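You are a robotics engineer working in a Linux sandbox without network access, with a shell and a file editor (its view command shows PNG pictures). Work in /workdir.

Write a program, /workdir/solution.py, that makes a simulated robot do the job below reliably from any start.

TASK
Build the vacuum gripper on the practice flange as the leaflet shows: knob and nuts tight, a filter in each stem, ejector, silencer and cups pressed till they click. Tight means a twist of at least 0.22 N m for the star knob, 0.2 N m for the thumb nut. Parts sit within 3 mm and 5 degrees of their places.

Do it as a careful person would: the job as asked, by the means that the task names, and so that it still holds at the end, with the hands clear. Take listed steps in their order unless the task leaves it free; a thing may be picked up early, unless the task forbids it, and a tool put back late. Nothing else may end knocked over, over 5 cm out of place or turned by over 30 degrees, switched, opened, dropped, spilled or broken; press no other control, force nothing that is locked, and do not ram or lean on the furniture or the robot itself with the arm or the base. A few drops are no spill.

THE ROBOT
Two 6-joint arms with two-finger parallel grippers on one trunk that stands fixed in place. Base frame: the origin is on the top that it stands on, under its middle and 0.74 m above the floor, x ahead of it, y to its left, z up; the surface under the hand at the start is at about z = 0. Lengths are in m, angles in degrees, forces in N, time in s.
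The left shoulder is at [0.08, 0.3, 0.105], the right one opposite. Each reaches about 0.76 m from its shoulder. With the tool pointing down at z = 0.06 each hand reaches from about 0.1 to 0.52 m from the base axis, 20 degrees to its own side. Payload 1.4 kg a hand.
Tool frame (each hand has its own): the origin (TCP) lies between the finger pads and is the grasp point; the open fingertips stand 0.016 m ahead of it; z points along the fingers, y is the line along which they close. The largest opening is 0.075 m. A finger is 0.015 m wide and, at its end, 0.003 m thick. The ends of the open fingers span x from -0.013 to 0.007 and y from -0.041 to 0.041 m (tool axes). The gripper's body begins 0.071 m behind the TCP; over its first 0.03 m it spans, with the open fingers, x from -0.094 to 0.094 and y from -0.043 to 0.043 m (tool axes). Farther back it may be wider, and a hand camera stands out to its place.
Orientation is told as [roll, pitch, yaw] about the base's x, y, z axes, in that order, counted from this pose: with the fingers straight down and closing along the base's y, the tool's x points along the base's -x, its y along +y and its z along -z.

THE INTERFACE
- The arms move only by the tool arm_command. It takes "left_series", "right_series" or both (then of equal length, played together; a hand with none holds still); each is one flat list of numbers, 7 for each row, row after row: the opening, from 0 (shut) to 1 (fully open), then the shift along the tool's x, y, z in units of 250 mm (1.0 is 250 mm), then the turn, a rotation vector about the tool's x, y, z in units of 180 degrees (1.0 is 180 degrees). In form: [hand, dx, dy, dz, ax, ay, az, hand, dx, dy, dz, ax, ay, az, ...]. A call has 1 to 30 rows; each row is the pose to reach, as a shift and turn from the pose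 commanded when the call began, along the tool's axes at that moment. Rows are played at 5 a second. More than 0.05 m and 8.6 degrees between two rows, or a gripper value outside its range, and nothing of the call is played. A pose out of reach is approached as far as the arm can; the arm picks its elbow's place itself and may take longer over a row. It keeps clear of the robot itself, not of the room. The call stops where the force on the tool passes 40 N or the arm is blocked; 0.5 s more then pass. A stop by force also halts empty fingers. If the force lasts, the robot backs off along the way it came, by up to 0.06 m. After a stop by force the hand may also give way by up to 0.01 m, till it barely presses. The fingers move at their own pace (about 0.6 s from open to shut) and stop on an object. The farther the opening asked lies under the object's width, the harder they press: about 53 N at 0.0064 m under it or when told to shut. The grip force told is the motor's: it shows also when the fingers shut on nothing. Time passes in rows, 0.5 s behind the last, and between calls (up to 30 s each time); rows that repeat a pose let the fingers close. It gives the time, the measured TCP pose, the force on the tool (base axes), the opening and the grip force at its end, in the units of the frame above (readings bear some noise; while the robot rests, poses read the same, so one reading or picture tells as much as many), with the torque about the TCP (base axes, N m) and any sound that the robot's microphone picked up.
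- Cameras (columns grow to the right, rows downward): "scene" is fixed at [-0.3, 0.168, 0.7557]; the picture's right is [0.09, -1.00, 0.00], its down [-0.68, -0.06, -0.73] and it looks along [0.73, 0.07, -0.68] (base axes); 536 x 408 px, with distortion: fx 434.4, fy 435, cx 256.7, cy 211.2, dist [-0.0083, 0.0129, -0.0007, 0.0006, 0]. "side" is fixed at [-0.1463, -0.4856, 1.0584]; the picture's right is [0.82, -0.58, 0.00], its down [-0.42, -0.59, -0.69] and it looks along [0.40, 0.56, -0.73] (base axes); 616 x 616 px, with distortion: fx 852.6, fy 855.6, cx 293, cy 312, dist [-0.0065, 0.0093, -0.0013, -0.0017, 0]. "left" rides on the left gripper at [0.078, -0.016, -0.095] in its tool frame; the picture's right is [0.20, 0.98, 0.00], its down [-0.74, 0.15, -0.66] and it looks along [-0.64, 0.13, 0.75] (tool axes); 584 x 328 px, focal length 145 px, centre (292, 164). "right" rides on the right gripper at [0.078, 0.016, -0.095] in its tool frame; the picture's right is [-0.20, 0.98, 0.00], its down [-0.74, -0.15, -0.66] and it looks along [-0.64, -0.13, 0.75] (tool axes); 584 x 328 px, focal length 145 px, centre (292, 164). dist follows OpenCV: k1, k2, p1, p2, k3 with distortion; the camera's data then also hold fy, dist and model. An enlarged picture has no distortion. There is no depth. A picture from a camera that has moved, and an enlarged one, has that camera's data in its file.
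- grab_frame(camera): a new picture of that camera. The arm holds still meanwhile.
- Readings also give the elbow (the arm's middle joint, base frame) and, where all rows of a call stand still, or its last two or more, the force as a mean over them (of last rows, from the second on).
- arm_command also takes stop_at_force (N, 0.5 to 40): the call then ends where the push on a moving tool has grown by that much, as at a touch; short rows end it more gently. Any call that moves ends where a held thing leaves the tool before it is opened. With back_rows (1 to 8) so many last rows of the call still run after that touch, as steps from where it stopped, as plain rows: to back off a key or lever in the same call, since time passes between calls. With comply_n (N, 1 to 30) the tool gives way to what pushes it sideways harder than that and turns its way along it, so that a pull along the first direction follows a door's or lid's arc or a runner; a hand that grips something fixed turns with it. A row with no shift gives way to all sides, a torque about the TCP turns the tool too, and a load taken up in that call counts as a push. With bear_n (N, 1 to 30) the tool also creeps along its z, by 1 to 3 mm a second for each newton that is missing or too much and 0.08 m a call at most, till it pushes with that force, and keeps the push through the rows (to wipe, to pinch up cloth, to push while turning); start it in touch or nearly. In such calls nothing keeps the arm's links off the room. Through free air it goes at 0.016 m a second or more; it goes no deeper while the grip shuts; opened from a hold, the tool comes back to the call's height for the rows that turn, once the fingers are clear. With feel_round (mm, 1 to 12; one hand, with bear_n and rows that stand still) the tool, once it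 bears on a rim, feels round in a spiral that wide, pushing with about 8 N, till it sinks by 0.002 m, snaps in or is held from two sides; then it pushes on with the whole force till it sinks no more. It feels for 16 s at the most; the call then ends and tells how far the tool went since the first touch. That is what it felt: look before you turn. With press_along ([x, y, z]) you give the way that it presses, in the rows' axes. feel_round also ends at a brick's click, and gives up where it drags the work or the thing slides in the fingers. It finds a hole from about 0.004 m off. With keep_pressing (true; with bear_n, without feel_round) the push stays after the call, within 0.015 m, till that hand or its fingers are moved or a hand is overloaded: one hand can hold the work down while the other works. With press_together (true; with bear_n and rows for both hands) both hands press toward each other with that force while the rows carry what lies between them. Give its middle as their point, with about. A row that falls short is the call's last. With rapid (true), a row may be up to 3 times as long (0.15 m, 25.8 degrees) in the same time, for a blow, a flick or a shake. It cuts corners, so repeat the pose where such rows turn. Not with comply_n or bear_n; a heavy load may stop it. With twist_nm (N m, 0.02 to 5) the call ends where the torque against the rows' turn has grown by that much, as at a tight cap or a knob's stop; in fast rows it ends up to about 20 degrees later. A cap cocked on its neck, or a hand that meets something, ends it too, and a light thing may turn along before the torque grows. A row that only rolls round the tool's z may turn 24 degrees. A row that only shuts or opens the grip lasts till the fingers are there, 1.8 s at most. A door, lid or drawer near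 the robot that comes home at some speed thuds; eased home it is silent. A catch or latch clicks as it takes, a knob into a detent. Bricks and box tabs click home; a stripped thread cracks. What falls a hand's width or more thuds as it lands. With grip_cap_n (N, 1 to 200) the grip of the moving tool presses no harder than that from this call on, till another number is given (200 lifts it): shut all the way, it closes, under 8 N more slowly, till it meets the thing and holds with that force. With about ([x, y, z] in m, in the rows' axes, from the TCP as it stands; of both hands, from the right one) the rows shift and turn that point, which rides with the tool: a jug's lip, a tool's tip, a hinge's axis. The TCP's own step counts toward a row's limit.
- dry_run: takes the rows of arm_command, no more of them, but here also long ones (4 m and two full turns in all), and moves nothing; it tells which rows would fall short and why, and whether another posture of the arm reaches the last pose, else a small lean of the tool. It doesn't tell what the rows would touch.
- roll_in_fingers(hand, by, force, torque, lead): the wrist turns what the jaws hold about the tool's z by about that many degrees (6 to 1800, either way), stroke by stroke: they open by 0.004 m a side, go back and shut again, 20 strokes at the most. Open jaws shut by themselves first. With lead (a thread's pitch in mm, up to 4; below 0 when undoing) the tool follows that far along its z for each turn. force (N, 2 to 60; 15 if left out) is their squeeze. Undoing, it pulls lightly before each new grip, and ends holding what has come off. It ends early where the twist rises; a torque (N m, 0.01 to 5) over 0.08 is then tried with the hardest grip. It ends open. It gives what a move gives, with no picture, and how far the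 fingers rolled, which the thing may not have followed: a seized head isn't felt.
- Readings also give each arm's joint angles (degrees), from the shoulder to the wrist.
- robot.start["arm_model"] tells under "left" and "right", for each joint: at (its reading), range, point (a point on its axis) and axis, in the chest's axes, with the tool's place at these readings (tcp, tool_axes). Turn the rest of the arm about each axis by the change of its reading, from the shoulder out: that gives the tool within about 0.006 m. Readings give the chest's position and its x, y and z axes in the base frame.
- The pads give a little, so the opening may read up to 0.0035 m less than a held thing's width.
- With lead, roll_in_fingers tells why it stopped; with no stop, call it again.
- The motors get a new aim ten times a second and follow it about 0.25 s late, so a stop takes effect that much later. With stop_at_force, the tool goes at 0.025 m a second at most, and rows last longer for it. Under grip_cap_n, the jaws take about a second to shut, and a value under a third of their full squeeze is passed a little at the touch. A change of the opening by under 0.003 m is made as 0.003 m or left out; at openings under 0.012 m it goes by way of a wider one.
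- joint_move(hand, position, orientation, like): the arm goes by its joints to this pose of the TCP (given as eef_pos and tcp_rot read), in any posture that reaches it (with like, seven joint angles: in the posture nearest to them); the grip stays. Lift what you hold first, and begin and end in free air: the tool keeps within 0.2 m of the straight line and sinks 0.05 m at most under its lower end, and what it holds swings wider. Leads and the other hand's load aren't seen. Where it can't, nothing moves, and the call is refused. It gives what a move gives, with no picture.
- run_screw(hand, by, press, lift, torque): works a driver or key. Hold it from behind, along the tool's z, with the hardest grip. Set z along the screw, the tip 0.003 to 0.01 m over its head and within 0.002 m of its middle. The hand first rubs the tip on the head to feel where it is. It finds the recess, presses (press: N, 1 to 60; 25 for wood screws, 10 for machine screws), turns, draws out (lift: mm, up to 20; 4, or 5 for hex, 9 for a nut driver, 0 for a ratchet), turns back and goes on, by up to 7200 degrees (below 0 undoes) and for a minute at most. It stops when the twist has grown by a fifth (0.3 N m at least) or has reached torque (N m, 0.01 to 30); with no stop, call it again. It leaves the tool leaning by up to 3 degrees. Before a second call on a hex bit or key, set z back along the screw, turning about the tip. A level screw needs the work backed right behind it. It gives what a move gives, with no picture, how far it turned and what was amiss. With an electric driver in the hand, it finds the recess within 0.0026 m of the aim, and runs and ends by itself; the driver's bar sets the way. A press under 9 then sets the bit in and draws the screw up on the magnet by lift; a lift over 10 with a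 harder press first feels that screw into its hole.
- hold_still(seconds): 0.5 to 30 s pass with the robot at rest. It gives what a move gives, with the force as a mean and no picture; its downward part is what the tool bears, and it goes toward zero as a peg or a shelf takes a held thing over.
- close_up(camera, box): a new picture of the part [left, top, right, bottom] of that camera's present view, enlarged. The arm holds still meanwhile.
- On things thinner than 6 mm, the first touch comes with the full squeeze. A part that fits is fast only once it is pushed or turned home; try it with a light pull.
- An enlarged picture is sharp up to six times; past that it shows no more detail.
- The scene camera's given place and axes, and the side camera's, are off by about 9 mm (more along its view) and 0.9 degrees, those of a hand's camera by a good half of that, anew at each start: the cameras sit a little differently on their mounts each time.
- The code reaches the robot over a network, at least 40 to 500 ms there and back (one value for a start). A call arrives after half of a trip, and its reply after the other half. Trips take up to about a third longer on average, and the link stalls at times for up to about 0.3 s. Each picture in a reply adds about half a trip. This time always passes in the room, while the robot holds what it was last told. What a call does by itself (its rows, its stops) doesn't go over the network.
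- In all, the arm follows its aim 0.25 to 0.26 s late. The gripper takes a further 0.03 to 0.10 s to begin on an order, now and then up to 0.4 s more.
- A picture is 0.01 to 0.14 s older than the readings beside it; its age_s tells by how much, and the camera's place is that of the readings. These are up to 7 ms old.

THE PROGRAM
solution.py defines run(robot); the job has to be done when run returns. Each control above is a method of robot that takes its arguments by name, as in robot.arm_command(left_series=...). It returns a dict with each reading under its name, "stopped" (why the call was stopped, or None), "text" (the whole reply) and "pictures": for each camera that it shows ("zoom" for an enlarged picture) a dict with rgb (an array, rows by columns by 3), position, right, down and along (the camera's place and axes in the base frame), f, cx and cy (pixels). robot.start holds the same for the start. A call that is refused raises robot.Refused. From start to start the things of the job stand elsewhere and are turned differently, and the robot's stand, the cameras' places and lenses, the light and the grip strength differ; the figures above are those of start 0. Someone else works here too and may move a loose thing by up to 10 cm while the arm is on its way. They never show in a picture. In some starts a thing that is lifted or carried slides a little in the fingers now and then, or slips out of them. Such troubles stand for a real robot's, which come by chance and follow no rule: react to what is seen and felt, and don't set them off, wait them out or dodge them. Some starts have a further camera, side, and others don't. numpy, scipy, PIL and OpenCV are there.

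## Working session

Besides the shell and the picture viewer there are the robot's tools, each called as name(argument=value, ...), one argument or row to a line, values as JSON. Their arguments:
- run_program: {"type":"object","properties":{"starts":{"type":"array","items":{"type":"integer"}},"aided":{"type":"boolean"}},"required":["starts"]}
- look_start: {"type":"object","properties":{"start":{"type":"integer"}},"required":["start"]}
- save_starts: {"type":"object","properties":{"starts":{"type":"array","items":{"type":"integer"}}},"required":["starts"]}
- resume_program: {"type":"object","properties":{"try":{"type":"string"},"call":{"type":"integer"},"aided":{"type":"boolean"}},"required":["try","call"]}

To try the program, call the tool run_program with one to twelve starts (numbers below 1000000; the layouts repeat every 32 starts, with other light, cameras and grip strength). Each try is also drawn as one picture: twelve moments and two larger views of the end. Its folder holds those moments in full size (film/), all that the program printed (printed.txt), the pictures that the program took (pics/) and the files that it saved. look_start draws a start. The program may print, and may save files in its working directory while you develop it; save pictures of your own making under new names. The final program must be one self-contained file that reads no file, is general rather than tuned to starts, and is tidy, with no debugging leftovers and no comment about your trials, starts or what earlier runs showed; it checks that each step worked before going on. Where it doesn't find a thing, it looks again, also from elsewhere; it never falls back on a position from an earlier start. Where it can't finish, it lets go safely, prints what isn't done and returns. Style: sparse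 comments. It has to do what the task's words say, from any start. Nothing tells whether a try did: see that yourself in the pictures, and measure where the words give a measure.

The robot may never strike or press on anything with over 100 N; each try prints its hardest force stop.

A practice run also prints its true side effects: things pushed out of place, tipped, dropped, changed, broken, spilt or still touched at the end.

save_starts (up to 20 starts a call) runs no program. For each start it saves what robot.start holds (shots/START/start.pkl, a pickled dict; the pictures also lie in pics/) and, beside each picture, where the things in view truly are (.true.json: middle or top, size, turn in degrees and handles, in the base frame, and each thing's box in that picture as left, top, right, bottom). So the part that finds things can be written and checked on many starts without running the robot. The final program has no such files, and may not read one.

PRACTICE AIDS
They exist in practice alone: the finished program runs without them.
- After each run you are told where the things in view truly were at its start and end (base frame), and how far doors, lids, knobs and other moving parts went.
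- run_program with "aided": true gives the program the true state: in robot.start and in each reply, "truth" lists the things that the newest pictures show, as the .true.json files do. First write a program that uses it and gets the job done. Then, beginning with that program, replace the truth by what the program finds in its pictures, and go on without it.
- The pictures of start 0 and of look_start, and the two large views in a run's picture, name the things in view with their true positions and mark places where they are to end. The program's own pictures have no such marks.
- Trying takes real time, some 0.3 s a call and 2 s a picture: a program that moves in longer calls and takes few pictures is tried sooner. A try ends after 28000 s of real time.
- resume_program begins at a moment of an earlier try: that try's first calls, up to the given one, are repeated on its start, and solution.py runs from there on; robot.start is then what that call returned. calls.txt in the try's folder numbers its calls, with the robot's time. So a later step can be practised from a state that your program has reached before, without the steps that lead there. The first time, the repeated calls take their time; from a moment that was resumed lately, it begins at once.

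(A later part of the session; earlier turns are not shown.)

```bash
cd /workdir; cat src/skills.py
```

```text
# ---------------------------------------------------------------- handling one part

STATIONS = [(0, -0.03), (0.2, 0.03), (-0.25, -0.05), (0.16, -0.15), (-0.27, 0.12), (0.36, -0.08), (0, -0.2), (0.4, 0.08),
            (-0.42, 0), (0.36, -0.25), (-0.25, -0.2), (0, 0.12)]
PECKS = np.array([(0, 0)] * 3 + [(1.1, 0), (-1.1, 0), (0, 1.1), (0, -1.1), (1.5, 1.5), (-1.5, -1.5), (1.5, -1.5), (-1.5, 1.5)]) * MM
SEEN, UNSEEN = 0.45, 0.3


def in_hand(along, swing):
    """Spread of a held part: it may sit off along the pads (mm) and swing between them (degrees)."""
    return np.diag([along * MM, 0.3 * MM, along * MM, *np.radians([0.5, swing, 0.5])])


class Worker:
    """One arm that finds, takes and fits parts."""

    def __init__(self, cell, arm):
        self.cell, self.arm = cell, arm
        self.fitted, self.pockets, self.home, self.leaflet_fit = cell.all('flange'), list(POCKETS), None, 0.33

    def bodies(self, but=None):
        return [t.body() for t in self.cell.things if t is not but and t is not self.arm.held]

    def loose(self, kind=None):
        return [t for t in self.cell.things if kind in (None, t.kind) and t not in self.fitted and t is not self.arm.held]

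    def go(self, T, width=None):
        if width is not None:
            self.arm.grip = width / OPENING
        self.arm.play(Room(self.arm, self.bodies()).route(self.arm.joints(T)))

    def look(self, part, margin=0.025, camera=None, play=None):
        """The part's support in a close-up, or None if too little of it shows."""
        if play is None:
            play = in_hand(3, 5) if part is self.arm.held else spread(5, 0.3, 0.2, 4 * (part.kind in OBLONG))
        at, radius = apply(part.T, part.shape.top * UP / 2), part.shape.radius if camera else min(part.shape.radius, 0.05)
        suspect = part.parent if part.parent in self.loose('tray') else part
        if suspect is not part:
            play = spread(4, 0, 0, 2)
        return self.cell.look(camera or self.arm.camera, at, radius + margin, suspect=suspect, play=play).get(part)

    def overlook(self, p, height=0.14):
        """Takes the hand's camera to where it sees a point."""
        arm, room = self.arm, Room(self.arm, self.bodies())
        ahead = rz(arm.bearing(p))[:, 0]
        for back, tilt in itertools.product((0.02, 0.06, -0.04, 0.1, 0.15, 0.2, 0.25, 0.3), np.radians([5, 20, 35, -10])):
            T = pose(p * [1, 1, 0] - back * ahead + height * UP, tool_axes(arm.bearing(p), tilt))
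            if room.strain(T, OPENING, limit=0.2) < 0.2:
                return self.go(T, OPENING)
        raise Trouble('a place cannot be overlooked')

    def lacking(self):
        return [kind for kind, (count, *_) in STOCK.items() if len(self.cell.all(kind)) < count]

    def restock(self):
        for tray in self.cell.all('tray'):
            for kind, at in self.pockets:
                if all(np.linalg.norm(t.local[:3, 3] - np.array(at) * MM) > 0.01 for t in self.cell.things if t.parent is tray):
                    self.cell.add(kind, pose(np.array(at) * MM), tray, spread(0.4, 0.2, 0.2))

    def scan(self, camera):
        """Looks over a camera's whole view, drops what has gone and takes in what is new."""
        cell = self.cell
        view = cell.snap(camera)
        seen = cell.match(view)
        if self.leaflet_fit < 0.6:
            fit, T = find_leaflet(view, self.fitted[0])
            note('leaflet', camera.name, '%.2f' % fit, T is not None and show(T))
            if fit > self.leaflet_fit:
                self.leaflet_fit, cell.leaflets = fit, [T]
        for thing in self.loose():
            if thing.parent is None and seen.get(thing, 1) < UNSEEN and view.free(view.project(thing.p)):
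                support = self.look(thing, camera=camera)
                if support is not None and support < UNSEEN:
                    note('gone', thing.kind, show(thing.T))
                    cell.forget(thing)
        for kind in self.lacking():
            view.T = camera.T
            for T in candidates(cell, view, kind, STOCK[kind][0] + 2):
                if kind in self.lacking() and confirm(cell, camera, kind, T):
                    note('found', kind, camera.name, show(cell.things[-1].T))
                    self.restock()

    def search(self, near=None):
        """Looks for what is lacking, from one place after another."""
        flange = self.cell.all('flange')[0]
        for p in [near] * (near is not None) + [apply(flange.T, [x, y, 0]) for x, y in STATIONS]:
            if not self.lacking():
                return
            try:
                self.overlook(p)
            except Trouble as trouble:
                note('no view', trouble)
                continue
            for camera in [self.arm.camera] + self.cell.fixed:
                if self.lacking() or len(self.cell.leaflets) > 1:
                    self.scan(camera)

    def lose(self, part):
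        place, tray = part.p, part.parent if part.parent in self.loose('tray') else None
        self.cell.forget(part)
        if tray and (self.look(tray, camera=self.arm.camera) or 0) < SEEN:
            self.cell.forget(tray)
        self.search(place)
        raise Trouble(f'the {part.kind} was not where it had been')

    def take(self, part, hold):
        """Comes down on a part and shuts the fingers on it."""
        arm, sizes, before = self.arm, PARTS[part.kind], part.p
        self.go(raised(part.T @ hold, HOVER), sizes.opening)
        support = self.look(part, 0.055)
        if (support or 0) < UNSEEN and (self.look(part) or 0) < UNSEEN and part not in self.fitted:
            self.lose(part)
        if np.linalg.norm(part.p - before) > 0.012:
            raise Trouble(f'the {part.kind} has shifted')
        arm.line(raised(part.T @ hold, 0.027))
        arm.settle(raised(part.T @ hold, 0.025), 0.003, 1)
        self.look(part)
        arm.line(part.T @ hold)
        arm.settle(part.T @ hold, 0.0015)
        note('take', part.kind, gap(arm.T, part.T @ hold)[:3] * 1e3, arm.force)
        arm.set_width(0, grip_cap_n=15 if part.kind == 'cup' else 200)
        if not 0.75 * sizes.width < arm.width < sizes.width + 0.006:
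            raise Trouble(f'the fingers missed the {part.kind}')
        self.home = Seat(part.kind, part.local, part.parent, sizes.entry if part.parent else 0.0)
        self.home.grip = Grip(0, hold)
        local = inv(arm.T) @ part.T
        square = rot(np.cross(local[:3, :3] @ hold[:3, 1], [0, 1, 0]))
        self.cell.belief.attach(part, arm.tool, pose(local[:3, 3] * [1, 0, 1], square @ local[:3, :3]), in_hand(1.2, 1.5))
        arm.held = part
        note('took', part.kind, arm.width, show(part.local))

    def lift(self, part):
        arm = self.arm
        arm.line(raised(arm.T, 0.015), 0.005)
        arm.rise(HOVER - 0.015)
        if self.home.parent in self.loose('tray'):
            self.pockets = [p for p in self.pockets if np.linalg.norm(np.array(p[1]) * MM - self.home.local[:3, 3]) > 0.01]
            self.cell.belief.loosen(self.home.parent, spread(0.3, 0, 0, 0.1))
        self.look(part)
        note('lifted', show(part.local), arm.force)

    def insert(self, part, seat):
        """Lowers the held part into its seat, lined up by eye; where it meets a rim, it tries again a little aside."""
        arm, entry = self.arm, seat.entry
        rest = PARTS[part.kind].rest if seat.final else 0.0

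        def over(height, aside=(0, 0)):
            T = seat.T @ pose(R=rz(seat.grip.turn)) @ inv(part.local)
            return pose(rz(math.atan2(T[1, 1], T[0, 1]) - math.pi / 2) @ [*aside, height]) @ T

        def depth():
            note('  at', show(inv(seat.T) @ part.T), arm.force)
            return part.p[2] - seat.p[2]

        self.go(over(entry + APPROACH))
        self.look(part, 0.06)
        for attempt, aside in enumerate(PECKS):
            if entry:
                arm.line(over(entry + 0.007, aside))
                arm.settle(over(entry + 0.005, aside), 0.001, 1)
                for camera in self.cell.fixed if attempt == 1 or part.kind in OBLONG else ():
                    self.look(part, camera=camera)
                for _ in range(2):
                    self.look(part)
                    if arm.off(over(entry + 0.005, aside)) < 0.0007:
                        break
                    arm.settle(over(entry + 0.005, aside), 0.0007)
                depth()
                arm.line(over(entry - 0.010, aside), 0.0025)
                if depth() > entry - 0.004:
                    continue
            arm.line(over(rest - 0.005, aside), 0.003)
            if depth() < rest + 0.0025 or not entry:
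                return arm.line(raised(arm.T, -0.002))
        arm.line(over(entry + 0.02))
        raise Trouble(f'the {part.kind} does not go in')

    def leave(self, seat):
        """From here on the held part counts as standing in the seat."""
        part, self.arm.held = self.arm.held, None
        oblong = part.kind in OBLONG
        if seat.parent:
            local = seat.local @ pose(R=rz(seat.grip.turn))
            height = np.clip(part.p[2] - seat.p[2], 0, PARTS[part.kind].rest if seat.final else 0)
            self.cell.belief.attach(part, seat.parent, raised(local, height), spread(0.4, 2, 1, 1.2 * oblong))
        else:
            self.cell.belief.attach(part, None, pose([*part.p[:2], seat.p[2]], rz(yaw_of(part.T))), spread(3, 0.3, 0.2, 2 * oblong))

    def let_go(self, kind):
        self.arm.set_width(PARTS[kind].opening)
        self.arm.rise(0.035)

    def screw(self, seat):
        """Runs the gripped part down its thread, stroke by stroke, and tightens it."""
        arm, part, grip = self.arm, seat.part, seat.grip
        (pitch, tight), opening = THREADS[part.kind], PARTS[part.kind].opening
        hold = inv(part.local)
        self.leave(seat)

        def at(angle, push=0.0):
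            return arm.joints(raised(seat.T @ pose(R=rz(grip.turn - angle)) @ hold, part.local[2, 3] - seat.local[2, 3] - push))

        def arc(a, b, push=0.0):
            return [at(angle, push) for angle in (*np.linspace(a, b, 2 + int(abs(b - a) / 0.13))[1:], b)]

        def turned():
            y = (seat.T @ pose(R=rz(grip.turn)) @ hold)[:3, 1]
            return (math.atan2(y[1], y[0]) - math.atan2(arm.T[1, 1], arm.T[0, 1]) + 1) % (2 * math.pi) - 1

        snug = False
        for stroke in range(round(9 * 2 * math.pi / grip.stroke) + 4):
            angle, twists = 0.0, []
            if not snug:
                snug = arm.play(arc(0, grip.stroke, 0.001), twist_nm=0.25) or arm.twist(seat.p) > 0.25
                angle = turned()
            while snug and angle < grip.stroke - (0.07 if twists else min(1.0, grip.stroke / 2)):
                angle += 0.07
                arm.play([at(angle)] * 2)
                twists.append(arm.twist(seat.p))
                if np.mean(([0] + twists)[-2:]) > tight or len(twists) >= 10 and np.mean(twists[-6:]) > 0.73 * tight:
                    note('tight', np.array(twists))
                    return arm.play([at(turned())])
                snug = len(twists) < 6 or np.mean(twists[-4:]) > 0.12
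            note('stroke', stroke, '%.0f' % math.degrees(angle), snug, '%.2f' % arm.twist(seat.p), np.array(twists), arm.force, arm.width, show(part.local))
            part.local[2, 3] = max(seat.local[2, 3], part.local[2, 3] - pitch * angle / (2 * math.pi))
            self.cell.belief.loosen(part, spread(0, 0.3))
            if twists:
                arm.play([at(turned())])
            arm.set_width(opening)
            hold = grip.hold
            arm.play(arc(angle, 0)[1::2] + [at(0)] * 2, rapid=True)
            if stroke % 5 < 2:
                self.look(part, play=spread(0.3, 3, 1))
                arm.play([at(0)] * 2)
            arm.set_width(0)
            if arm.width < 0.75 * PARTS[part.kind].width:
                raise Trouble(f'the fingers missed the {part.kind}')
        raise Trouble(f'the {part.kind} does not get tight')

    def press(self, seat):
        """Presses the gripped part home; if it slides in the fingers instead, their tips press on its top."""
        arm, part, cell = self.arm, seat.part, self.cell
        self.leave(seat)
        cell.heard.clear()
        arm.set_width(0, grip_cap_n=200)
        arm.press(seat.p)
        if not cell.clicked():
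            self.let_go(part.kind)
            self.look(part, play=spread(0.5, 3, 2))
            hold = seat.grip.hold
            tips = pose(part.p + (part.shape.top - PARTS[part.kind].floor) * UP, rz(yaw_of(part.T))) @ hold
            arm.set_width(0.026 if part.kind == 'cup' else 0.004)
            arm.settle(raised(tips, 0.006), 0.001)
            arm.line(raised(tips, -0.006 if part.kind == 'cup' else -0.002), 0.002)
            arm.press(seat.p)
            arm.rise(0.012)
        if not cell.clicked():
            raise Trouble(f'the {part.kind} does not click')

    def drag(self, keeper, way):
        """Hooks a keeper that lies too far to be gripped and draws it nearer."""
        arm = self.arm

        def hook(height):
            return hook_pose(arm, hook_point(arm, keeper) + height * UP, *way.angles)

        self.go(nudged(hook(0.05), np.r_[-0.03 * rz(arm.bearing(keeper.p))[:, 0], 0, 0, 0]), 0.03)
        if (self.look(keeper, 0.07) or 0) < UNSEEN and (self.look(keeper, 0.03) or 0) < UNSEEN:
            self.lose(keeper)
        way = plan_drag(arm, keeper, self.bodies(keeper))
        if not way:
            raise Trouble('the keeper cannot be hooked')
        arm.set_width(0)
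        arm.line(hook(0.024))
        arm.settle(hook(0.022), 0.001, 1)
        self.look(keeper, 0.04)
        arm.settle(hook(0.018), 0.001)
        arm.line(hook(0), 0.004)
        dip, shift = 0.0, (hook_point(arm, keeper) - way.tips[0]) * [1, 1, 0]
        for tip in way.tips[1:]:
            arm.line(nudged(eased(arm, way.tips[0], tip, *way.angles), np.r_[shift - dip * UP, 0, 0, 0]), 0.007)
            dip = np.clip(dip + 0.6 * (apply(arm.T, HOOK)[2] - tip[2]), 0, 0.006)
            note('  drawn', tip * 1e3, apply(arm.T, HOOK) * 1e3, arm.force)
        arm.line(nudged(arm.T, np.r_[-0.012 * arm.T[:3, 2] + 0.004 * UP, 0, 0, 0]), 0.004)
        arm.rise(0.04)
        self.cell.forget(keeper)
        self.search(way.end[:3, 3])
```

```bash
cd /workdir; cat src/job.py src/dbg.py; cat b.sh all.sh ed.py rp.py
```

```text
# ---------------------------------------------------------------- the job

STEMS = [(i * STEM_AT[0], j * STEM_AT[1]) for i, j in CORNERS]
STUDS = [(-STUD_AT, 0), (STUD_AT, 0)]

# The leaflet's steps: the part, its places on the frame and its height over the frame's underside (mm).
STEPS = [('frame', [(0, 0)], 0), ('knob', [(0, 0)], FRAME_THICK), ('stem', STEMS, FRAME_THICK), ('keeper', STUDS, FRAME_THICK + COLLAR),
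         ('nut', STUDS, FRAME_THICK + COLLAR + KEEPER_THICK), ('silencer', [(-PORT_AT, 0)], FRAME_THICK),
         ('ejector', [(PORT_AT, 0)], FRAME_THICK), ('filter', STEMS, FRAME_THICK + 28), ('cup', STEMS, FRAME_THICK + 32)]
ORDER = [kind for kind, *_ in STEPS]


def find_flange(cell):
    cameras = [arm.camera for arm in cell.arms] + cell.fixed
    views = [cell.view(camera, cell.robot.start['pictures'][camera.name]) for camera in cameras]
    for inward in (0, 35, -25, None):
        for view in views:
            for T in candidates(cell, view, 'flange', 3):
                if confirm(cell, view.camera, 'flange', T):
                    return cell.things[-1]
        if inward is not None:
            for arm in cell.arms:
                arm.play([np.radians([-SIDE[arm.hand] * inward, -10, 95, 85, 0, 0])] * 2)
            views = (cell.snap(camera) for camera in cameras)
    raise Trouble('the flange is nowhere to be seen')


def park(arm):
    """Folds an arm up, and turns it outward if there is room."""
    folded = np.r_[arm.aim[0], TUCKED[1], 0]
    arm.play([np.r_[arm.aim[0], TUCKED[1, 0], arm.aim[2:]], folded])
    room = Room(arm, [t.body() for t in arm.cell.things])
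    way = np.linspace(folded, np.r_[SIDE[arm.hand] * math.pi / 2, folded[1:]], 12)
    if all(room.crowding(q, arm.tool.model(q), OPENING, (0.08, 0.08)) < 0.1 for q in way):
        arm.play(way[-1:])


class Builder(Worker):
    def __init__(self, cell, flange):
        super().__init__(cell, min(cell.arms, key=lambda arm: arm.away(flange.p)))
        self.seats = []
        for kind, places, z in STEPS:
            seats = [Seat(kind, pose(np.array([x, y, FLANGE_TOP + z]) * MM), flange, PARTS[kind].entry, True) for x, y in places]
            self.seats += sorted(seats, key=lambda seat: -self.arm.away(seat.p))

    def prepare(self):
        arm = self.arm
        park(next(a for a in self.cell.arms if a is not arm))
        self.overlook(apply(self.fitted[0].T, [0, -0.12, 0]))
        for width in (0.05, OPENING):
            arm.set_width(width)
            self.cell.look(arm.camera, apply(arm.T, [-0.01, 0, 0]), 0.055, things=arm.fingers)
        self.search()

    def ahead(self, part, seat):
        """The bodies that will stand around when a part is due for a seat."""
        step = ORDER.index(seat.kind)
        return ([t.body() for t in self.cell.things if t is not part and (t in self.fitted or t.kind not in ORDER[:step + 1])]
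                + [Body(s.kind, s.T) for s in self.seats if s is not seat and not s.part and ORDER.index(s.kind) <= step])

    def move(self, part, seat):
        self.take(part, seat.grip.hold)
        self.lift(part)
        self.insert(part, seat)

    def set_aside(self, part, seat):
        """Stands a part where it can be taken to its seat from. False if there is no such place."""
        now, then = self.bodies(part), self.ahead(part, seat)
        limits = [limit for limit in (0.6, 0.85) if taking_cost(self.arm, part.kind, part.T, now, limit) < math.inf]
        spots = limits and free_spots(self.arm, part, now + [Body(s.kind, s.T) for s in self.seats])[:30]
        for limit, T in itertools.product(limits, spots):
            spot = Seat(part.kind, T)
            if plan(self.arm, T, seat, then, then, 0.6).cost < math.inf:
                spot.grip = plan(self.arm, part.T, spot, now, now, limit)
                if spot.grip.cost < math.inf:
                    note('set aside', part.kind, show(part.T), '->', show(T), '%.2f' % spot.grip.cost)
                    self.move(part, spot)
                    self.leave(spot)
                    self.let_go(part.kind)
                    self.look(part)
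                    return True
        return False

    def out_of_reach(self, part):
        """Whether a part could not be taken from where it stands once it is due."""
        seat = next(s for s in self.seats if s.kind == part.kind and not s.part)
        then = self.ahead(part, seat)
        return plan(self.arm, part.T, seat, then, then, 0.65).cost == math.inf

    def make_room(self):
        """Fetches the parts that lie too far, or that the growing gripper would put out of the hand's reach."""
        for kind in ('keeper', 'cup', 'knob', 'nut', 'stem', 'filter', 'keeper'):
            seat = next(s for s in self.seats if s.kind == kind)
            for _ in range(8):
                parts = sorted(self.loose(kind), key=lambda t: self.arm.away(t.p))
                if not any(self.out_of_reach(t) and self.bring_near(t, seat) for t in parts):
                    break

    def choose(self, seat):
        """A part for the seat, brought within reach if need be; sets the seat's grip."""
        for _ in range(4):
            if not self.loose(seat.kind):
                self.search()
                self.restock()
            parts = sorted(self.loose(seat.kind), key=lambda t: self.arm.away(t.p))
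            if not parts:
                raise Trouble(f'no {seat.kind} is to be seen')
            for limit in (0.7, 0.95):
                grips = [plan(self.arm, t.T, seat, self.bodies(t), self.bodies(t), limit) for t in parts]
                seat.grip, part = min(zip(grips, parts), key=lambda pair: pair[0].cost)
                if seat.grip.cost < math.inf:
                    note('chose', part.kind, show(part.T), 'cost %.2f tilt %.0f' % (seat.grip.cost, 180 - math.degrees(lean_of(seat.grip.hold))), 'stroke %.0f' % math.degrees(seat.grip.stroke))
                    return part
                if limit < 0.9 and any(self.bring_near(t, seat) for t in parts):
                    break
            else:
                break
        raise Trouble(f'no {seat.kind} can be brought to its place')

    def bring_near(self, part, seat):
        if self.set_aside(part, seat):
            return True
        way = plan_drag(self.arm, part, self.bodies(part)) if part.kind == 'keeper' else None
        if way:
            note('drag', show(part.T), '->', show(way.end), np.degrees(way.angles))
            self.drag(part, way)
        return bool(way)

    def inspect(self, seat):
        """Checks that the part stands in its seat; the seats above it then go by it."""
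        part, play = seat.part, spread(1, 4, 3, 2 * (seat.kind in OBLONG))
        support = self.look(part, 0.03, play=play) or 0
        if support < SEEN:
            self.overlook(seat.p, seat.p[2] + 0.09)
            support = max(self.look(part, camera=camera, play=play) or 0 for camera in [self.arm.camera] + self.cell.fixed)
        miss = inv(seat.T) @ part.T
        note('inspect', part.kind, '%.2f' % support, show(miss))
        if support < UNSEEN or np.linalg.norm(miss[:3, 3]) > 0.0028 or lean_of(miss) > 0.07:
            if support < UNSEEN or part.kind not in THREADS:
                self.fitted.remove(part)
                seat.part = None
            if support < UNSEEN:
                self.lose(part)
            raise Trouble(f'the {part.kind} does not sit right')
        local = pose([*part.local[:2, 3], seat.local[2, 3]], rz(yaw_of(part.local)))
        self.cell.belief.attach(part, seat.parent, local, spread(0.25, 0.15, 0.2, 0.8 * (seat.kind in OBLONG)))
        for above in self.seats[self.seats.index(seat) + 1:]:
            if part.kind == 'frame' or part.kind == 'stem' and np.linalg.norm((above.p - seat.p)[:2]) < 0.005:
                above.local, above.parent = inv(seat.T @ pose(R=rz(seat.grip.turn))) @ above.T, part

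    def fill(self, seat):
        arm = self.arm
        if not seat.part:
            if seat is self.seats[0]:
                self.make_room()
            part = self.choose(seat)
            self.move(part, seat)
            seat.part = part
            self.fitted.append(part)
            if seat.kind in SNAPS and not arm.can_press(arm.T, seat.p):
                self.leave(seat)
                self.let_go(seat.kind)
                hold = pressing_hold(arm, part, self.bodies())
                note('regrip', hold is not None and show(hold))
                if hold is not None:
                    seat.grip = seat.grip._replace(hold=hold)
        if not arm.held:
            self.take(seat.part, seat.grip.hold)
        if seat.kind in THREADS:
            self.screw(seat)
        elif seat.kind in SNAPS:
            self.press(seat)
        else:
            self.leave(seat)
        self.let_go(seat.kind)
        if seat.kind == 'knob':
            self.cell.belief.loosen(seat.parent, spread(0.2, 0, 0, 1.5))
        self.inspect(seat)
        seat.done = True

    def recover(self, seat):
        """Frees the hand after a mishap: a part that is still held goes back to where it came from."""
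        arm = self.arm
        part, arm.held = arm.held, None
        arm.play([arm.aim] * 2)
        if part and arm.width < 0.6 * PARTS[part.kind].width:
            self.cell.forget(part)
        elif part:
            arm.held = part
            try:
                if part is not seat.part:
                    arm.rise(0.03)
                    self.insert(part, self.home)
            finally:
                self.leave(seat if part is seat.part else self.home)
        arm.set_width(max(arm.width + 0.008, PARTS[seat.kind].opening))
        arm.rise(0.04)

    def build(self):
        for seat in self.seats:
            checkpoint(self, seat)
            for _ in range(6):
                if seat.done:
                    break
                try:
                    self.fill(seat)
                except Trouble as trouble:
                    print(f'{seat.kind}: {trouble}')
                    note('TROUBLE', trouble)
                    seat.failed.append(seat.grip.tilt)
                    with contextlib.suppress(Trouble):
                        self.recover(seat)
            if not seat.done:
                raise Trouble(f'the {seat.kind} could not be fitted')

    def withdraw(self):
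        arm = self.arm
        arm.play(Room(arm, self.bodies()).route(np.r_[arm.aim[0], TUCKED[0], 0]), OPENING)


def run(robot):
    cell, builder = Cell(robot), None
    try:
        builder = Builder(cell, find_flange(cell))
        builder.prepare()
        builder.build()
        print('The gripper is built.')
    except Trouble as trouble:
        missing = [seat.kind for seat in builder.seats if not seat.done] if builder else ORDER
        print(f'Giving up: {trouble}. Not fitted: {", ".join(missing)}.')
    if builder:
        with contextlib.suppress(Trouble):
            builder.withdraw()


import pickle, sys, types, os, time, traceback
np.set_printoptions(precision=2, suppress=True, linewidth=250)
LOG, NOTES, KEEP = [], None, True


def note(*a):
    print(f'[{SPY.n} {SPY.clock:.0f}]', *a, file=NOTES, flush=True)


class Spy:
    def __init__(self, robot):
        self.robot, self.n, self.start, self.Refused, self.truth, self.clock = robot, 0, robot.start, robot.Refused, {}, 0
        self.text = open('texts.txt', 'w')

    def __getattr__(self, name):
        def call(**a):
            r = getattr(self.robot, name)(**a)
            self.n += 1
            self.clock = r.get('clock', self.clock)
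            if KEEP:
                slim = {k: v for k, v in r.items() if k != 'pictures'}
                slim['pictures'] = {c: dict(p, rgb=cv2.imencode('.png', p['rgb'])[1]) for c, p in (r.get('pictures') or {}).items()}
                LOG.append((self.n, name, a, slim))
            if r.get('truth'): self.truth = r['truth']
            lines = [l for l in r['text'].split('\n') if not l.startswith(('left_', 'right_', 'chest', 'clock', 'truth', 'left joints', 'right joints'))]
            print(self.n, r.get('clock'), name, {k: v for k, v in a.items() if 'series' not in k}, r['stopped'], ' | '.join(lines)[:600], file=self.text, flush=True)
            if r.get('heard') or r['stopped']: note('HEARD' if r.get('heard') else 'STOP', r.get('heard'), r['stopped'])
            return r
        return call


class Dump(pickle.Pickler):
    def persistent_id(self, o):
        if isinstance(o, Spy): return ('spy', '')
        if isinstance(o, Shape): return ('shape', [k for k, v in SHAPES.items() if v is o][0])
        if isinstance(o, type) and globals().get(o.__name__) is o: return ('class', o.__name__)


class Load(pickle.Unpickler):
    def persistent_load(self, p):
        return SPY if p[0] == 'spy' else SHAPES[p[1]] if p[0] == 'shape' else globals()[p[1]]


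def checkpoint(builder, seat):
    if seat.done: return
    for c in builder.cell.belief.nodes:
        if isinstance(c, Camera): c.lens.rgb = c.lens.image = c.lens.blocked = None; c.lens.slopes = {}
    if KEEP:
        with open(f'ck_{SPY.n}.pkl', 'wb') as f: Dump(f).dump(builder)
    note('=====', seat.kind, builder.seats.index(seat), 'real %.0f' % (time.time() - T0), 'cpu %.0f' % time.process_time())


def restore(run, n):
    SPY.n = n
    return Load(open(f'/workdir/runs/{run}/ck_{n}.pkl', 'rb')).load()


def draw(fit, things):
    name = ' '.join(f'{t.kind[:4]}{int(s * 100)}/{n}' for t, s, n in zip(things, fit.support, fit.count) if n >= 12)
    note('   look', fit.view.camera.name, name, 'x2 %.0f' % (fit.x @ fit.x), '' if fit.sound() else 'UNSOUND')
    if not KEEP: return
    os.makedirs('fits', exist_ok=True)
    im = cv2.resize(fit.view.rgb[:, :, ::-1].copy(), None, fx=1.5, fy=1.5, interpolation=cv2.INTER_CUBIC)
    uv = fit.samples()[0]
    found = getattr(fit, 'found', [])
    for u, f in zip(uv, found if len(found) == len(uv) else np.zeros(len(uv), bool)):
        cv2.circle(im, tuple(int(x) for x in np.round(((u + 0.5) * 1.5 - 0.5) * 16)), 10, (0, 255, 255) if f else (255, 0, 255), -1, cv2.LINE_AA, 4)
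    cv2.putText(im, f'{SPY.n} {name}', (4, 16), 0, 0.5, (0, 0, 255), 1)
    k = 0
    while os.path.exists(f'fits/{SPY.n:04d}_{k}.jpg'): k += 1
    cv2.imwrite(f'fits/{SPY.n:04d}_{k}.jpg', im)


def show(T):
    return f'{np.round(T[:3, 3] * 1e3, 1)} {np.round(np.degrees(Rotation.from_matrix(T[:3, :3]).as_euler("xyz")), 1)}'


main = run


def run(robot):
    global SPY, NOTES, T0
    NOTES, SPY, T0 = open('notes.txt', 'w'), Spy(robot), time.time()
    try:
        main(SPY)
    except Exception:
        print(traceback.format_exc()[-1500:])
    finally:
        pickle.dump(LOG, open('log.pkl', 'wb'))
        print('calls', SPY.n, 'real', round(time.time() - T0), 'cpu', round(time.process_time()))
#!/bin/bash
cd /workdir/src; cat $(for n in kin shapes vision world room arm find plan skills job dbg "$@"; do echo $n.py; done) > ../solution.py; python3 -m py_compile ../solution.py
#!/bin/bash
# all.sh "flags" layouts...
export OMP_NUM_THREADS=1; cd /workdir; f=$1; shift; a=(); b=(); i=0
for n in "$@"; do if ((i++%2)); then b+=($n); else a+=($n); fi; done
python3 sim.py $f ${a[@]} > /tmp/a.txt 2>&1 & python3 sim.py $f ${b[@]} > /tmp/b.txt 2>&1; wait
cat /tmp/a.txt /tmp/b.txt | grep -v "^---\|^calls\|is built" | uniq -c | cut -c5-420
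def sub(f, a, b, n=1):
    p=f'/workdir/src/{f}.py' if '.' not in f else f'/workdir/{f}'
    s=open(p).read(); assert s.count(a)>=1, (f,a); assert n==0 or s.count(a)==n,(f,a,s.count(a)); open(p,'w').write(s.replace(a,b))
"""Replays a run from a checkpoint with its own solution.py; returns the module's globals for hooks."""
import sys, os, pickle, cv2, numpy as np, types, io
class End(BaseException): pass
def load(run, patch=lambda s:s):
    d=f'/workdir/runs/{run}'
    LOG={n:(nm,a,r) for n,nm,a,r in pickle.load(open(d+'/log.pkl','rb'))}
    os.makedirs('/tmp/rp/'+run,exist_ok=True); os.chdir('/tmp/rp/'+run)
    m=types.ModuleType('solution'); sys.modules['solution']=m; g=m.__dict__
    exec(compile(patch(open(d+'/solution.py').read()),'s','exec'),g)
    def rows(a): return len(a.get('left_series',a.get('right_series',[])))//7
    class Fake:
        Refused=RuntimeError; start={}
        def __getattr__(s,name):
            def call(**a):
                if g['SPY'].n+1 not in LOG: raise End
                nm,aa,r=LOG[g['SPY'].n+1]
                if nm!=name: print('diverged',g['SPY'].n+1,nm,name); raise End
                return dict(r,pictures={c:dict(p,rgb=cv2.imdecode(p['rgb'],1)) for c,p in r['pictures'].items()})
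            return call
    def shake(n):
        if n not in LOG or LOG[n][0]!='arm_command': return False
        a=LOG[n][1]; s=np.array(a.get('left_series',a.get('right_series'))).reshape(-1,7)
        if len(s)<11: return False
        d=np.diff(s[-11:,4:],axis=0); return ((d[:7]*d[1:8]).sum(1)<0).all()
    g['Arm'].off=lambda self,T: 1.0 if shake(g['SPY'].n+1) else 0.0
    g['SPY']=g['Spy'](Fake()); g['NOTES']=open('notes.txt','w'); g['KEEP']=False; g['T0']=0
    cks=sorted(int(f[3:-4]) for f in os.listdir(d) if f.startswith('ck_'))
    return g,LOG,cks
```

```bash
cd /workdir; cat sim.py
```

```text
"""Offline stand-in for the robot: sliced rendering, ideal contacts. python3 sim.py [mock] [slip] starts..."""
import sys, os, pickle, time, types, math, numpy as np, cv2
os.environ.setdefault('OMP_NUM_THREADS','1'); cv2.setNumThreads(1)
FILES=('kin','shapes','vision','world','room','arm','find','plan','skills','job','dbg')
src=''.join(open(f'/workdir/src/{n}.py').read() for n in FILES)
allf=f'/tmp/all_{os.getpid()}.py'; open(allf,'w').write(src)
g={'__name__':'sol'}; exec(compile(src,allf,'exec'),g)
globals().update({k:v for k,v in g.items() if k not in('run','main','__name__','load','draw','note')})
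lay=pickle.load(open('/workdir/lay.pkl','rb')); found=pickle.load(open('/workdir/found.pkl','rb'))
COL={'dark':(48,48,50),'blue':(40,90,175),'green':(25,125,70),'yellow':(190,145,30),'wood':(170,120,70),'red':(190,30,30),'any':(135,130,125),
     'white':(240,238,236),'light':(190,188,170),'hole':(12,12,16),None:(50,50,52)}
TABLE=(196,195,188)
def slices(shape,kind):
    out=[]
    for s in shape.solids:
        zs=np.linspace(s.z0,s.z1,2+int((s.z1-s.z0)/(0.0004 if s.z1-s.z0<0.06 and not isinstance(s,Slab) else 0.001)))
        for z in zs:
            a=np.linspace(0,2*np.pi,28,endpoint=False)
            if isinstance(s,Round): r=np.interp(z,s.z,s.r); P=np.c_[s.x+r*np.cos(a),s.y+r*np.sin(a),z+0*a]
            elif isinstance(s,Slab):
                a=a+0.01; P=np.c_[s.centre[0]+np.sign(np.cos(a))*(s.half[0]-s.corner)+s.corner*np.cos(a),s.centre[1]+np.sign(np.sin(a))*(s.half[1]-s.corner)+s.corner*np.sin(a),z+0*a]
            else:
                x0,x1,y0,y1=(np.interp(z,s.z,q) for q in s.sides); P=np.repeat([[x0,y0,z],[x1,y0,z],[x1,y1,z],[x0,y1,z]],7,0)
            c=np.array(COL[s.cue] if s.cue or kind not in('stem','silencer','ejector') else COL['any'])*(1.0 if z==zs[-1] else 0.8)
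            out.append((P,c,z))
    for k,(cue,P,_,_) in enumerate(shape.marks):
        if cue=='any' and kind!='keeper': continue
        top=max(P[0,2],0.04 if kind=='stem' else 0)
        P=P[np.linspace(0,len(P)-1,28).astype(int)]; out.append((P,np.array((150,150,145) if cue=='any' else COL[cue]),top+1e-5*(k+1)))
    return np.array([o[0] for o in out]),np.array([o[1] for o in out]),np.array([o[2] for o in out])
SL={k:slices(v,k) for k,v in SHAPES.items() if k not in('wall','leaflet','plinth')}
class Obj:
    def __init__(s,kind,T): s.kind,s.T,s.seat,s.h,s.tight,s.click,s.shape=kind,T,None,0,0,False,SHAPES[kind]
    p=property(lambda s:s.T[:3,3])
class Refused(Exception): pass
class Hand: pass
def Tz(c,yaw,z): return pose([c[0],c[1],z],rz(math.radians(yaw)))
class Sim:
    Refused=Refused
    def __init__(s,n,mock,flags=()):
        s.rng=rng=np.random.default_rng(n); s.mock=mock; s.flags=flags; n%=32; s.t=0; s.events=[]; s.pics=0; s.worst={}
        L=lay[n]; st=s.st=pickle.load(open(f'/workdir/shots/{n}/start.pkl','rb')); s.objs=[]
        F=pose(L['flange'][:3,3]*[1,1,0],rz(yaw_of(L['flange']))); s.flange=Obj('flange',F); s.objs.append(s.flange)
        for t in L['things']:
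            k={'gripper frame':'frame','keeper plate':'keeper','star knob':'knob','suction cup':'cup'}.get(t['name'])
            if k: s.objs.append(Obj(k,Tz(t['centre'],t['yaw'],0.012 if k=='keeper' else 0)))
        rid=[t for t in L['things'] if t['name'] in('cup stem','filter')]; yaw=[t['yaw'] for t in rid if t['name']=='cup stem'][0]
        c=np.mean([t['centre'] for t in rid],0); T=Tz(c,yaw,0)@pose([0.024,0,0]); s.tray=Obj('tray',T); s.objs.append(s.tray)
        for k,at in POCKETS: s.objs.append(Obj(k,T@pose(np.array(at)*MM)))
        nuts=[T[:3,3] for k,T in found.get(n,[]) if k=='nut'] or [apply(F,p) for p in ({5:[(0.18,-0.15,0),(0.3,-0.16,0)],20:[(0.24,-0.16,0),(0.36,-0.13,0)]}[n])]
        for p in nuts: s.objs.append(Obj('nut',pose(p*[1,1,0])))
        s.seats=[(k,F@pose(np.array([x,y,FLANGE_TOP+z])*MM)) for k,pl,z in STEPS for x,y in pl]
        s.leaflet=pickle.load(open('/workdir/leaf.pkl','rb'))[n]
        e=0 if mock else 1; s.hands={}
        for h in SIDE:
            H=s.hands[h]=Hand(); H.name=h; H.cmd=pose(st[h+'_eef_pos'],rpy_to_R(st[h+'_tcp_rot'])); H.q=inverse(h,H.cmd); H.width=0.0749; H.held=None; H.force=np.zeros(3); H.twist=0; H.hook=None
            H.tool=Tool(h,H.cmd,H.q); x=rng.normal(size=30)*e; x[24:]=0; H.tool.correct(H.tool.first_spread()@x*0.8); H.T=H.tool.T
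            H.mount=inv(H.cmd)@View(st['pictures'][h]).T; H.true_mount=nudged(H.mount,e*rng.normal(size=6)*np.diag(spread(3,3,0.35,0.35)))
            H.sag=e*np.radians([0,0.6,0.4,0.3,0,0]); H.cmd=forward(h,H.q-H.sag)
        s.fixed={c:nudged(View(st['pictures'][c]).T,e*rng.normal(size=6)*np.diag(spread(5,5,0.5,0.5))) for c in('side','scene') if c in st['pictures']}
        s.start=s.reply(); s.start['pictures']={c:s.picture(c) for c in st['pictures']}
    def event(s,*a):
        s.events.append(f'[{g["SPY"].n+1}] '+' '.join(map(str,a))); g['note']('SIM',*a)
    def picture(s,cam,box=None):
        p=s.st['pictures'][cam]; h,w=p['rgb'].shape[:2]; f,cx,cy=p['f'],p['cx'],p['cy']
        if box: k=min(w/(box[2]-box[0]),h/(box[3]-box[1])); f,cx,cy=f*k,(cx-box[0])*k,(cy-box[1])*k
        if cam in s.hands: H=s.hands[cam]; told,T=forward(cam,H.q)@H.mount,H.T@H.true_mount
        else: told,T=View(p).T if False else pose(p['position'],np.array([p['right'],p['down'],p['along']]).T),s.fixed[cam]
        out=dict(position=told[:3,3],right=told[:3,0],down=told[:3,1],along=told[:3,2],f=f,cx=cx,cy=cy)
        if s.mock: out['rgb']=np.full((h,w,3),190,np.uint8); return out
        im=np.empty((2*h,2*w,3),np.uint8); im[:]=TABLE; back=inv(T); polys=[]
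        bodies=[(o.kind,o.T) for o in s.objs]
        for H in s.hands.values(): bodies+=[('finger+',H.T@pose([0,H.width/2,0])),('finger-',H.T@pose([0,-H.width/2,0])),('palm',H.T)]
        for kind,B in bodies:
            P,col,z=SL[kind]; C=apply(back@B,P); uv=(C[...,:2]/np.maximum(C[...,2:],1e-3)*f+[cx,cy])*2-0.5
            ok=(C[...,2].min(1)>0.01)&(uv.max(1)>0).all(1)&(uv.min(1)<[2*w,2*h]).all(1)
            hz=B[2,3]+z*B[2,2]
            mid=uv.mean(1,keepdims=True); d=uv-mid; uv=mid+d*np.maximum(0,1-0.5/(np.linalg.norm(d,axis=2,keepdims=True)+1e-6))
            polys+=[(hz[i],np.clip(uv[i]*16,-5e5,5e5).round().astype(np.int32),col[i].tolist()) for i in np.flatnonzero(ok)]
        for H in s.hands.values():
            if H.name==cam: continue
            for b in np.vstack(link_balls(H.name,H.q)):
                C=apply(back,b[:3])
                if C[2]>0.1: a=np.linspace(0,6.28,16)[:,None]; polys.append((b[2],np.clip((((C[:2]+0.85*b[3]*np.hstack([np.cos(a),np.sin(a)]))/C[2]*f+[cx,cy])*2-0.5)*16,-5e5,5e5).astype(np.int32),(70,70,72)))
        polys.sort(key=lambda p:p[0])
        for _,uv,c in polys: cv2.fillConvexPoly(im,uv,c,8,4)
        im=cv2.GaussianBlur(cv2.resize(im,(w,h),interpolation=cv2.INTER_AREA).astype(np.float32),(0,0),0.7)+s.rng.normal(0,2,(h,w,1)).astype(np.float32)
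        out['rgb']=im.clip(0,255).astype(np.uint8); return out
    def joint_move(s,hand,**k): H=s.hands[hand]; H.cmd=forward(hand,H.q); return s.reply()
    def grab_frame(s,camera): s.t+=0.4; s.pics+=1; return dict(pictures={camera:s.picture(camera)},text='',stopped=None)
    def close_up(s,camera,box): s.t+=0.4; s.pics+=1; return dict(pictures={'zoom':s.picture(camera,box)},text='',stopped=None)
    def reply(s,**k):
        r=dict(stopped=None,text='',clock=round(s.t,1),pictures={})
        for h,H in s.hands.items():
            T=forward(h,H.q); q=np.degrees(H.q); z=SIDE[h]
            r.update({h+'_eef_pos':T[:3,3].tolist(),h+'_tcp_rot':Rotation.from_matrix(T[:3,:3]@DOWN.T).as_euler('xyz',degrees=True).tolist(),
                      h+'_wrist_force':H.force.tolist(),h+'_wrist_torque':[0,0,H.twist+s.rng.normal()*0.05],h+'_gripper_width':H.width,h+'_gripper_force':0,
                      h+'_joint angles':[-z*q[0],q[1],0,q[2],q[3],90+z*q[4],z*q[5]]})
        r.update(k); return r
    def holes(s,o): return [(T,PARTS[k].entry,True) for k,T in s.seats if k==o.kind]+[(s.tray.T@pose(np.array(at)*MM),0.01,False) for k,at in POCKETS if k==o.kind]
    def support(s,o,T):
        for S,entry,final in s.holes(o):
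            d=np.linalg.norm((T[:3,3]-S[:3,3])[:2])
            if o.seat is not None and np.allclose(S,o.seat):
                if T[2,3]>S[2,3]+entry+0.002: o.seat=None
                else: return S[2,3]+o.h
            if d<0.02 and T[2,3]>S[2,3]-0.015:
                turn=abs(wrap(yaw_of(T)-yaw_of(S))); turn=min(turn,np.pi-turn) if o.kind=='keeper' else turn if o.kind=='frame' else 0
                if d<(0.004 if o.kind=='cup' else 0.0015) and turn<0.04 and lean_of(T)<0.1:
                    if T[2,3]<S[2,3]+entry: o.seat=S; o.h=PARTS[o.kind].rest if final else 0; o.final=final; return S[2,3]+o.h
                    return S[2,3]
                return S[2,3]+entry
        return min(-o.shape.bottom+(0.012 if o.kind=='keeper' and getattr(o,'rest',True) else 0),1)
    def place(s,H,q):
        H.q=q; H.tool.set_reading(forward(H.name,q),q); H.T=H.tool.T
    def row(s,H,cmd,grip,o_,last):
        qc=inverse(H.name,cmd)
        if qc is None or (qc<LOW-0.03).any() or (qc>HIGH+0.03).any(): s.event('out of reach',None if qc is None else np.degrees(qc).round()); return 'out of reach'
        H.cmd=cmd; fr=FRICTION; qc=qc+H.sag; before=H.T; qc=H.qf=qc if last else qc+0.3*np.clip(getattr(H,'qf',qc)-qc,-0.04,0.04)
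        s.place(H,qc+np.clip(getattr(H,'free',H.q)-qc,-fr,fr)); H.free=H.q; H.force=np.zeros(3); o=H.held; stop=None; press=None
        if o:
            T=H.T@H.local; pen=s.support(o,T)-T[2,3]
            if o.seat is not None and o.final and o.kind in THREADS:
                if o.h<PARTS[o.kind].rest-0.0005 and pen<-0.012: s.event('pulled on thread')
                d=-wrap(math.atan2(H.T[1,1],H.T[0,1])-math.atan2(before[1,1],before[0,1]))
                if o.h>0: o.h=max(0,o.h-d*THREADS[o.kind][0]/2/np.pi); H.twist=0.03
                elif d>0.01: o.tight=min(0.75,o.tight+d*0.8); H.twist=o.tight; stop='the torque grew' if o.tight>o_.get('twist_nm',9) else None
                elif d<-0.02: H.twist=0
            press=o
        else:
            pen=0; tip=apply(H.T,[0,0,0.013])
            for b in s.objs:
                if b.kind in SNAPS and b.seat is not None and H.width<2*b.shape.radius-0.008 and np.linalg.norm((tip-b.p)[:2])<0.008: pen=b.p[2]+b.shape.top-tip[2]; press=b
            tip=apply(H.T,HOOK); pen=max(pen,-tip[2]-0.001)
        if pen>0:
            H.force=np.array([0,0,pen*520]); q=inverse(H.name,raised(forward(H.name,H.q),pen*0.8)); T=H.T; s.place(H,q); H.T=raised(T,pen)
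            if press and press.kind in SNAPS and press.seat is not None and press.final and not press.click and H.force[2]>14 and not (o and 'weak' in s.flags): press.click=True; s.heard='snap'
        if o:
            o.T=H.T@H.local
            if o.seat is not None: o.T=pose([*o.seat[:2,3],o.seat[2,3]+o.h if o.kind in THREADS and o.h<PARTS[o.kind].rest else o.T[2,3]],o.T[:3,:3])
            if o.kind=='keeper' and o.T[2,3]>0.03: o.rest=False
            if 'slide' in s.flags and o.seat is None and s.rng.random()<0.004: H.local=nudged(H.local,np.r_[s.rng.normal()*0.002,0,0.002,0,s.rng.normal()*0.07,0]); s.event('(slide)',o.kind)
        want=grip*OPENING
        if o and want>PARTS[o.kind].width+0.001: s.drop(H)
        if not H.held:
            for b in s.objs:
                if b.kind in PARTS and want<PARTS[b.kind].width<=H.width+0.002:
                    tip=apply(H.T,[0,0,0.012]); L=apply(inv(H.T),[*b.p[:2],tip[2]])
                    if b.p[2]-0.004<min(apply(H.T,[[-0.0064,0,0.013],[0.0055,0,0.013]])[:,2])<b.p[2]+min(b.shape.top,0.04)-0.003 and abs(L[0])<0.012 and abs(L[1])<H.width/2 and not(b.kind in('frame','keeper','stem') and b.seat is not None and b.final and any(x.seat is not None and x.final and x.p[2]>b.p[2] and np.linalg.norm((x.p-b.p)[:2])<0.004 for x in s.objs)):
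                        H.held=b; H.local=inv(H.T)@b.T; H.local[1,3]=0; want=PARTS[b.kind].width
                        if b.kind in('frame','keeper'): c=H.local[:3,1 if b.kind=='frame' else 0]; H.local[:3,:3]=rot(np.cross(c,[0,np.sign(c[1]),0]))@H.local[:3,:3]
                        break
            H.width=want
        tip=apply(H.T,HOOK)
        if not H.held and H.width<0.003:
            if H.hook is None:
                for b in s.objs:
                    for k in(-1,1):
                        if b.kind=='keeper' and tip[2]<b.p[2]+0.004 and np.linalg.norm((apply(b.T,[0,k*0.05,0])-tip)[:2])<0.009: H.hook=(b,tip.copy())
            elif tip[2]>H.hook[0].p[2]+0.009: H.hook=None
            else:
                b,t0=H.hook; d=(b.p-tip)*[1,1,0]; far=np.linalg.norm(tip-t0)
                if np.linalg.norm(d)>0.06: b.T=pose(tip*[1,1,0]+0.06*unit(d)+UP*(b.p[2] if far<0.1 else 0),rz(math.atan2(d[1],d[0])+np.pi/2)); b.rest=b.p[2]>0.005
        s.watch(H,press)
        return stop
    def drop(s,H):
        o,H.held=H.held,None; z=s.support(o,o.T); H.twist=0
        if o.seat is not None: o.T=pose(o.seat[:3,3]+o.h*UP,o.seat[:3,:3] if o.kind in OBLONG else np.eye(3))
        else:
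            if o.T[2,3]-z>0.006 or z>0.025: s.event('DROPPED',o.kind,show(o.T))
            o.T=pose([*o.p[:2],z],rz(yaw_of(o.T)))
    def watch(s,H,but):
        other=[x for x in s.hands.values() if x is not H][0]
        furn=[Body('plinth',pose(foot(h)*[1,1,0])) for h in SIDE]+[Body('leaflet',s.flange.T@s.leaflet@LEAFLET),Body('wall',s.flange.T@WALL)]
        dummy=types.SimpleNamespace(hand=H.name); dummy.cell=types.SimpleNamespace(furniture=lambda:furn,arms=[types.SimpleNamespace(balls=lambda:np.vstack([*link_balls(other.name,other.q),placed(other.T,body_balls(other.name))]))])
        objs=[o for o in s.objs if o is not H.held and o is not but and not(H.hook and o is H.hook[0]) and not(H.width<0.003 and o.kind=='keeper' and np.linalg.norm(o.p-H.T[:3,3])<0.075)]
        room=Room(dummy,objs); names=[o.kind for o in objs+furn for _ in o.shape.solids]; names+=['robot']*(len(room.sizes)-len(names))
        fin=FINGER_BALLS+[0,H.width/2,0,0]; fin=placed(H.T,np.vstack([fin,fin*[1,-1,1,1]])); body=np.vstack([placed(H.T,body_balls(H.name)),link_balls(H.name,H.q)[1]])
        groups=[('finger',fin),('body',body)]
        if H.held and H.held.seat is None and all(np.linalg.norm((H.held.p-S[:3,3])[:2])>0.008 for S,_,_ in s.holes(H.held)): P=apply(H.held.T,H.held.shape.points); groups.append(('load',np.c_[P,0*P[:,0]]))
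        for what,B in groups:
            G=room.gaps(B).min(1); k=G.argmin()
            if G[k]<(0.004 if what=='body' else -0.0003):
                key=(what,names[k],int(s.t/15))
                if key not in s.worst: s.event('touch',what,names[k],'%.1f'%(G[k]*1e3),'held' if H.held else '',H.held and H.held.kind)
                s.worst[key]=1
        if (body[:,2]-body[:,3]).min()<0.002 and ('table',int(s.t/15)) not in s.worst: s.worst['table',int(s.t/15)]=1; s.event('touch body table')
    def arm_command(s,left_series=None,right_series=None,**o):
        H=s.hands['left' if left_series else 'right']; rows=np.array(left_series or right_series).reshape(-1,7); c0=H.cmd; last=c0; k=3 if o.get('rapid') else 1; s.heard=None
        assert 1<=len(rows)<=30 and (rows[:,0]>=0).all() and (rows[:,0]<=1).all()
        Ts=[c0@pose(r[1:4]*0.25,rot(r[4:]*np.pi)) for r in rows]
        for T in Ts:
            d=gap(last,T); last=T
            if np.linalg.norm(d[:3])>0.05*k or np.linalg.norm(d[3:])>math.radians(8.6)*k: raise Refused(f'row too long {d}')
        s.t+=0.8; stop=None; w=H.width
        for r,T in zip(rows,Ts):
            s.t+=0.2; stop=s.row(H,T,r[0],o,T is Ts[-1])
            if stop: H.cmd=forward(H.name,H.q); break
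        if abs(w-H.width)>0.002 and len(rows)<3: s.t+=0.5
        if 'move' in s.flags and not H.held and s.t>60:
            for b in s.objs:
                if b.kind in('cup','knob','nut','frame') and b.seat is None and not hasattr(b,'moved') and np.linalg.norm(b.p-H.T[:3,3])<0.09 and H.T[2,3]>0.05:
                    b.moved=1; room=Room(types.SimpleNamespace(hand='left',cell=types.SimpleNamespace(furniture=lambda:[],arms=[])),[x for x in s.objs if x is not b])
                    for _ in range(30):
                        T=pose(b.p+np.r_[s.rng.uniform(-0.07,0.07,2),0],b.T[:3,:3])
                        if room.clearance(apply(T,b.shape.points)).min()>0.03 and apply(inv(s.flange.T),T[:3,3])[1]>-0.22: b.T=T; s.event('(moved)',b.kind); break
        return s.reply(stopped=stop,heard=s.heard)
    def result(s):
        bad=[k for k,S in s.seats if not any(o.kind==k and o.seat is not None and np.allclose(o.seat,S) and o.h<0.001 and (k not in THREADS or o.tight>0.25) and (k not in SNAPS or o.click) for o in s.objs)]
        return bad
def mock_vision(sim):
    def match(cell,view,suspect=None,play=None,things=None):
        out={}
        for t in things or cell.in_view(view,0.3):
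            near=[o for o in sim.objs if o.kind==t.kind and np.linalg.norm(o.p-t.p)<0.015]
            out[t]=1.0*bool(near) if not things else 1.0
            if near:
                T=near[0].T; a=yaw_of(t.T)-yaw_of(T); a=round(a/np.pi)*np.pi if t.kind in OBLONG else a
                T=T@pose(R=rz(a)); t.local=T if t.parent is None else inv(t.parent.T)@T
        return out
    def cands(cell,view,kind,most=4):
        return [o.T for o in sim.objs if o.kind==kind and all(np.linalg.norm(o.p-t.p)>0.015 for t in cell.all(kind)) and view.free(view.project(o.p))]
    g['Cell'].match=match; g['candidates']=cands; g['confirm']=lambda cell,camera,kind,T: cell.add(kind,T.copy(),None,spread(1))
if __name__=='__main__':
    flags=[a for a in sys.argv[1:] if not a.isdigit()]
    for n in [int(a) for a in sys.argv[1:] if a.isdigit()]:
        d=f'/tmp/s/{n}'; os.system(f'rm -rf {d}; mkdir -p {d}'); os.chdir(d); t0=time.time()
        g['KEEP']='keep' in flags; sim=Sim(n,'mock' in flags,flags)
        if sim.mock: mock_vision(sim)
        g['find_leaflet']=lambda view,flange:(0.9,sim.leaflet)
        print(f'--- {n}',flush=True); g['run'](sim)
        N=open('notes.txt').read()
        print(f'{n}: sim {sim.t:.0f}s pics {sim.pics} aside {N.count("set aside")} drags {N.count("] drag [")} troubles {N.count("TROUBLE")} BAD {sim.result()}',sim.events[:12],flush=True)
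```

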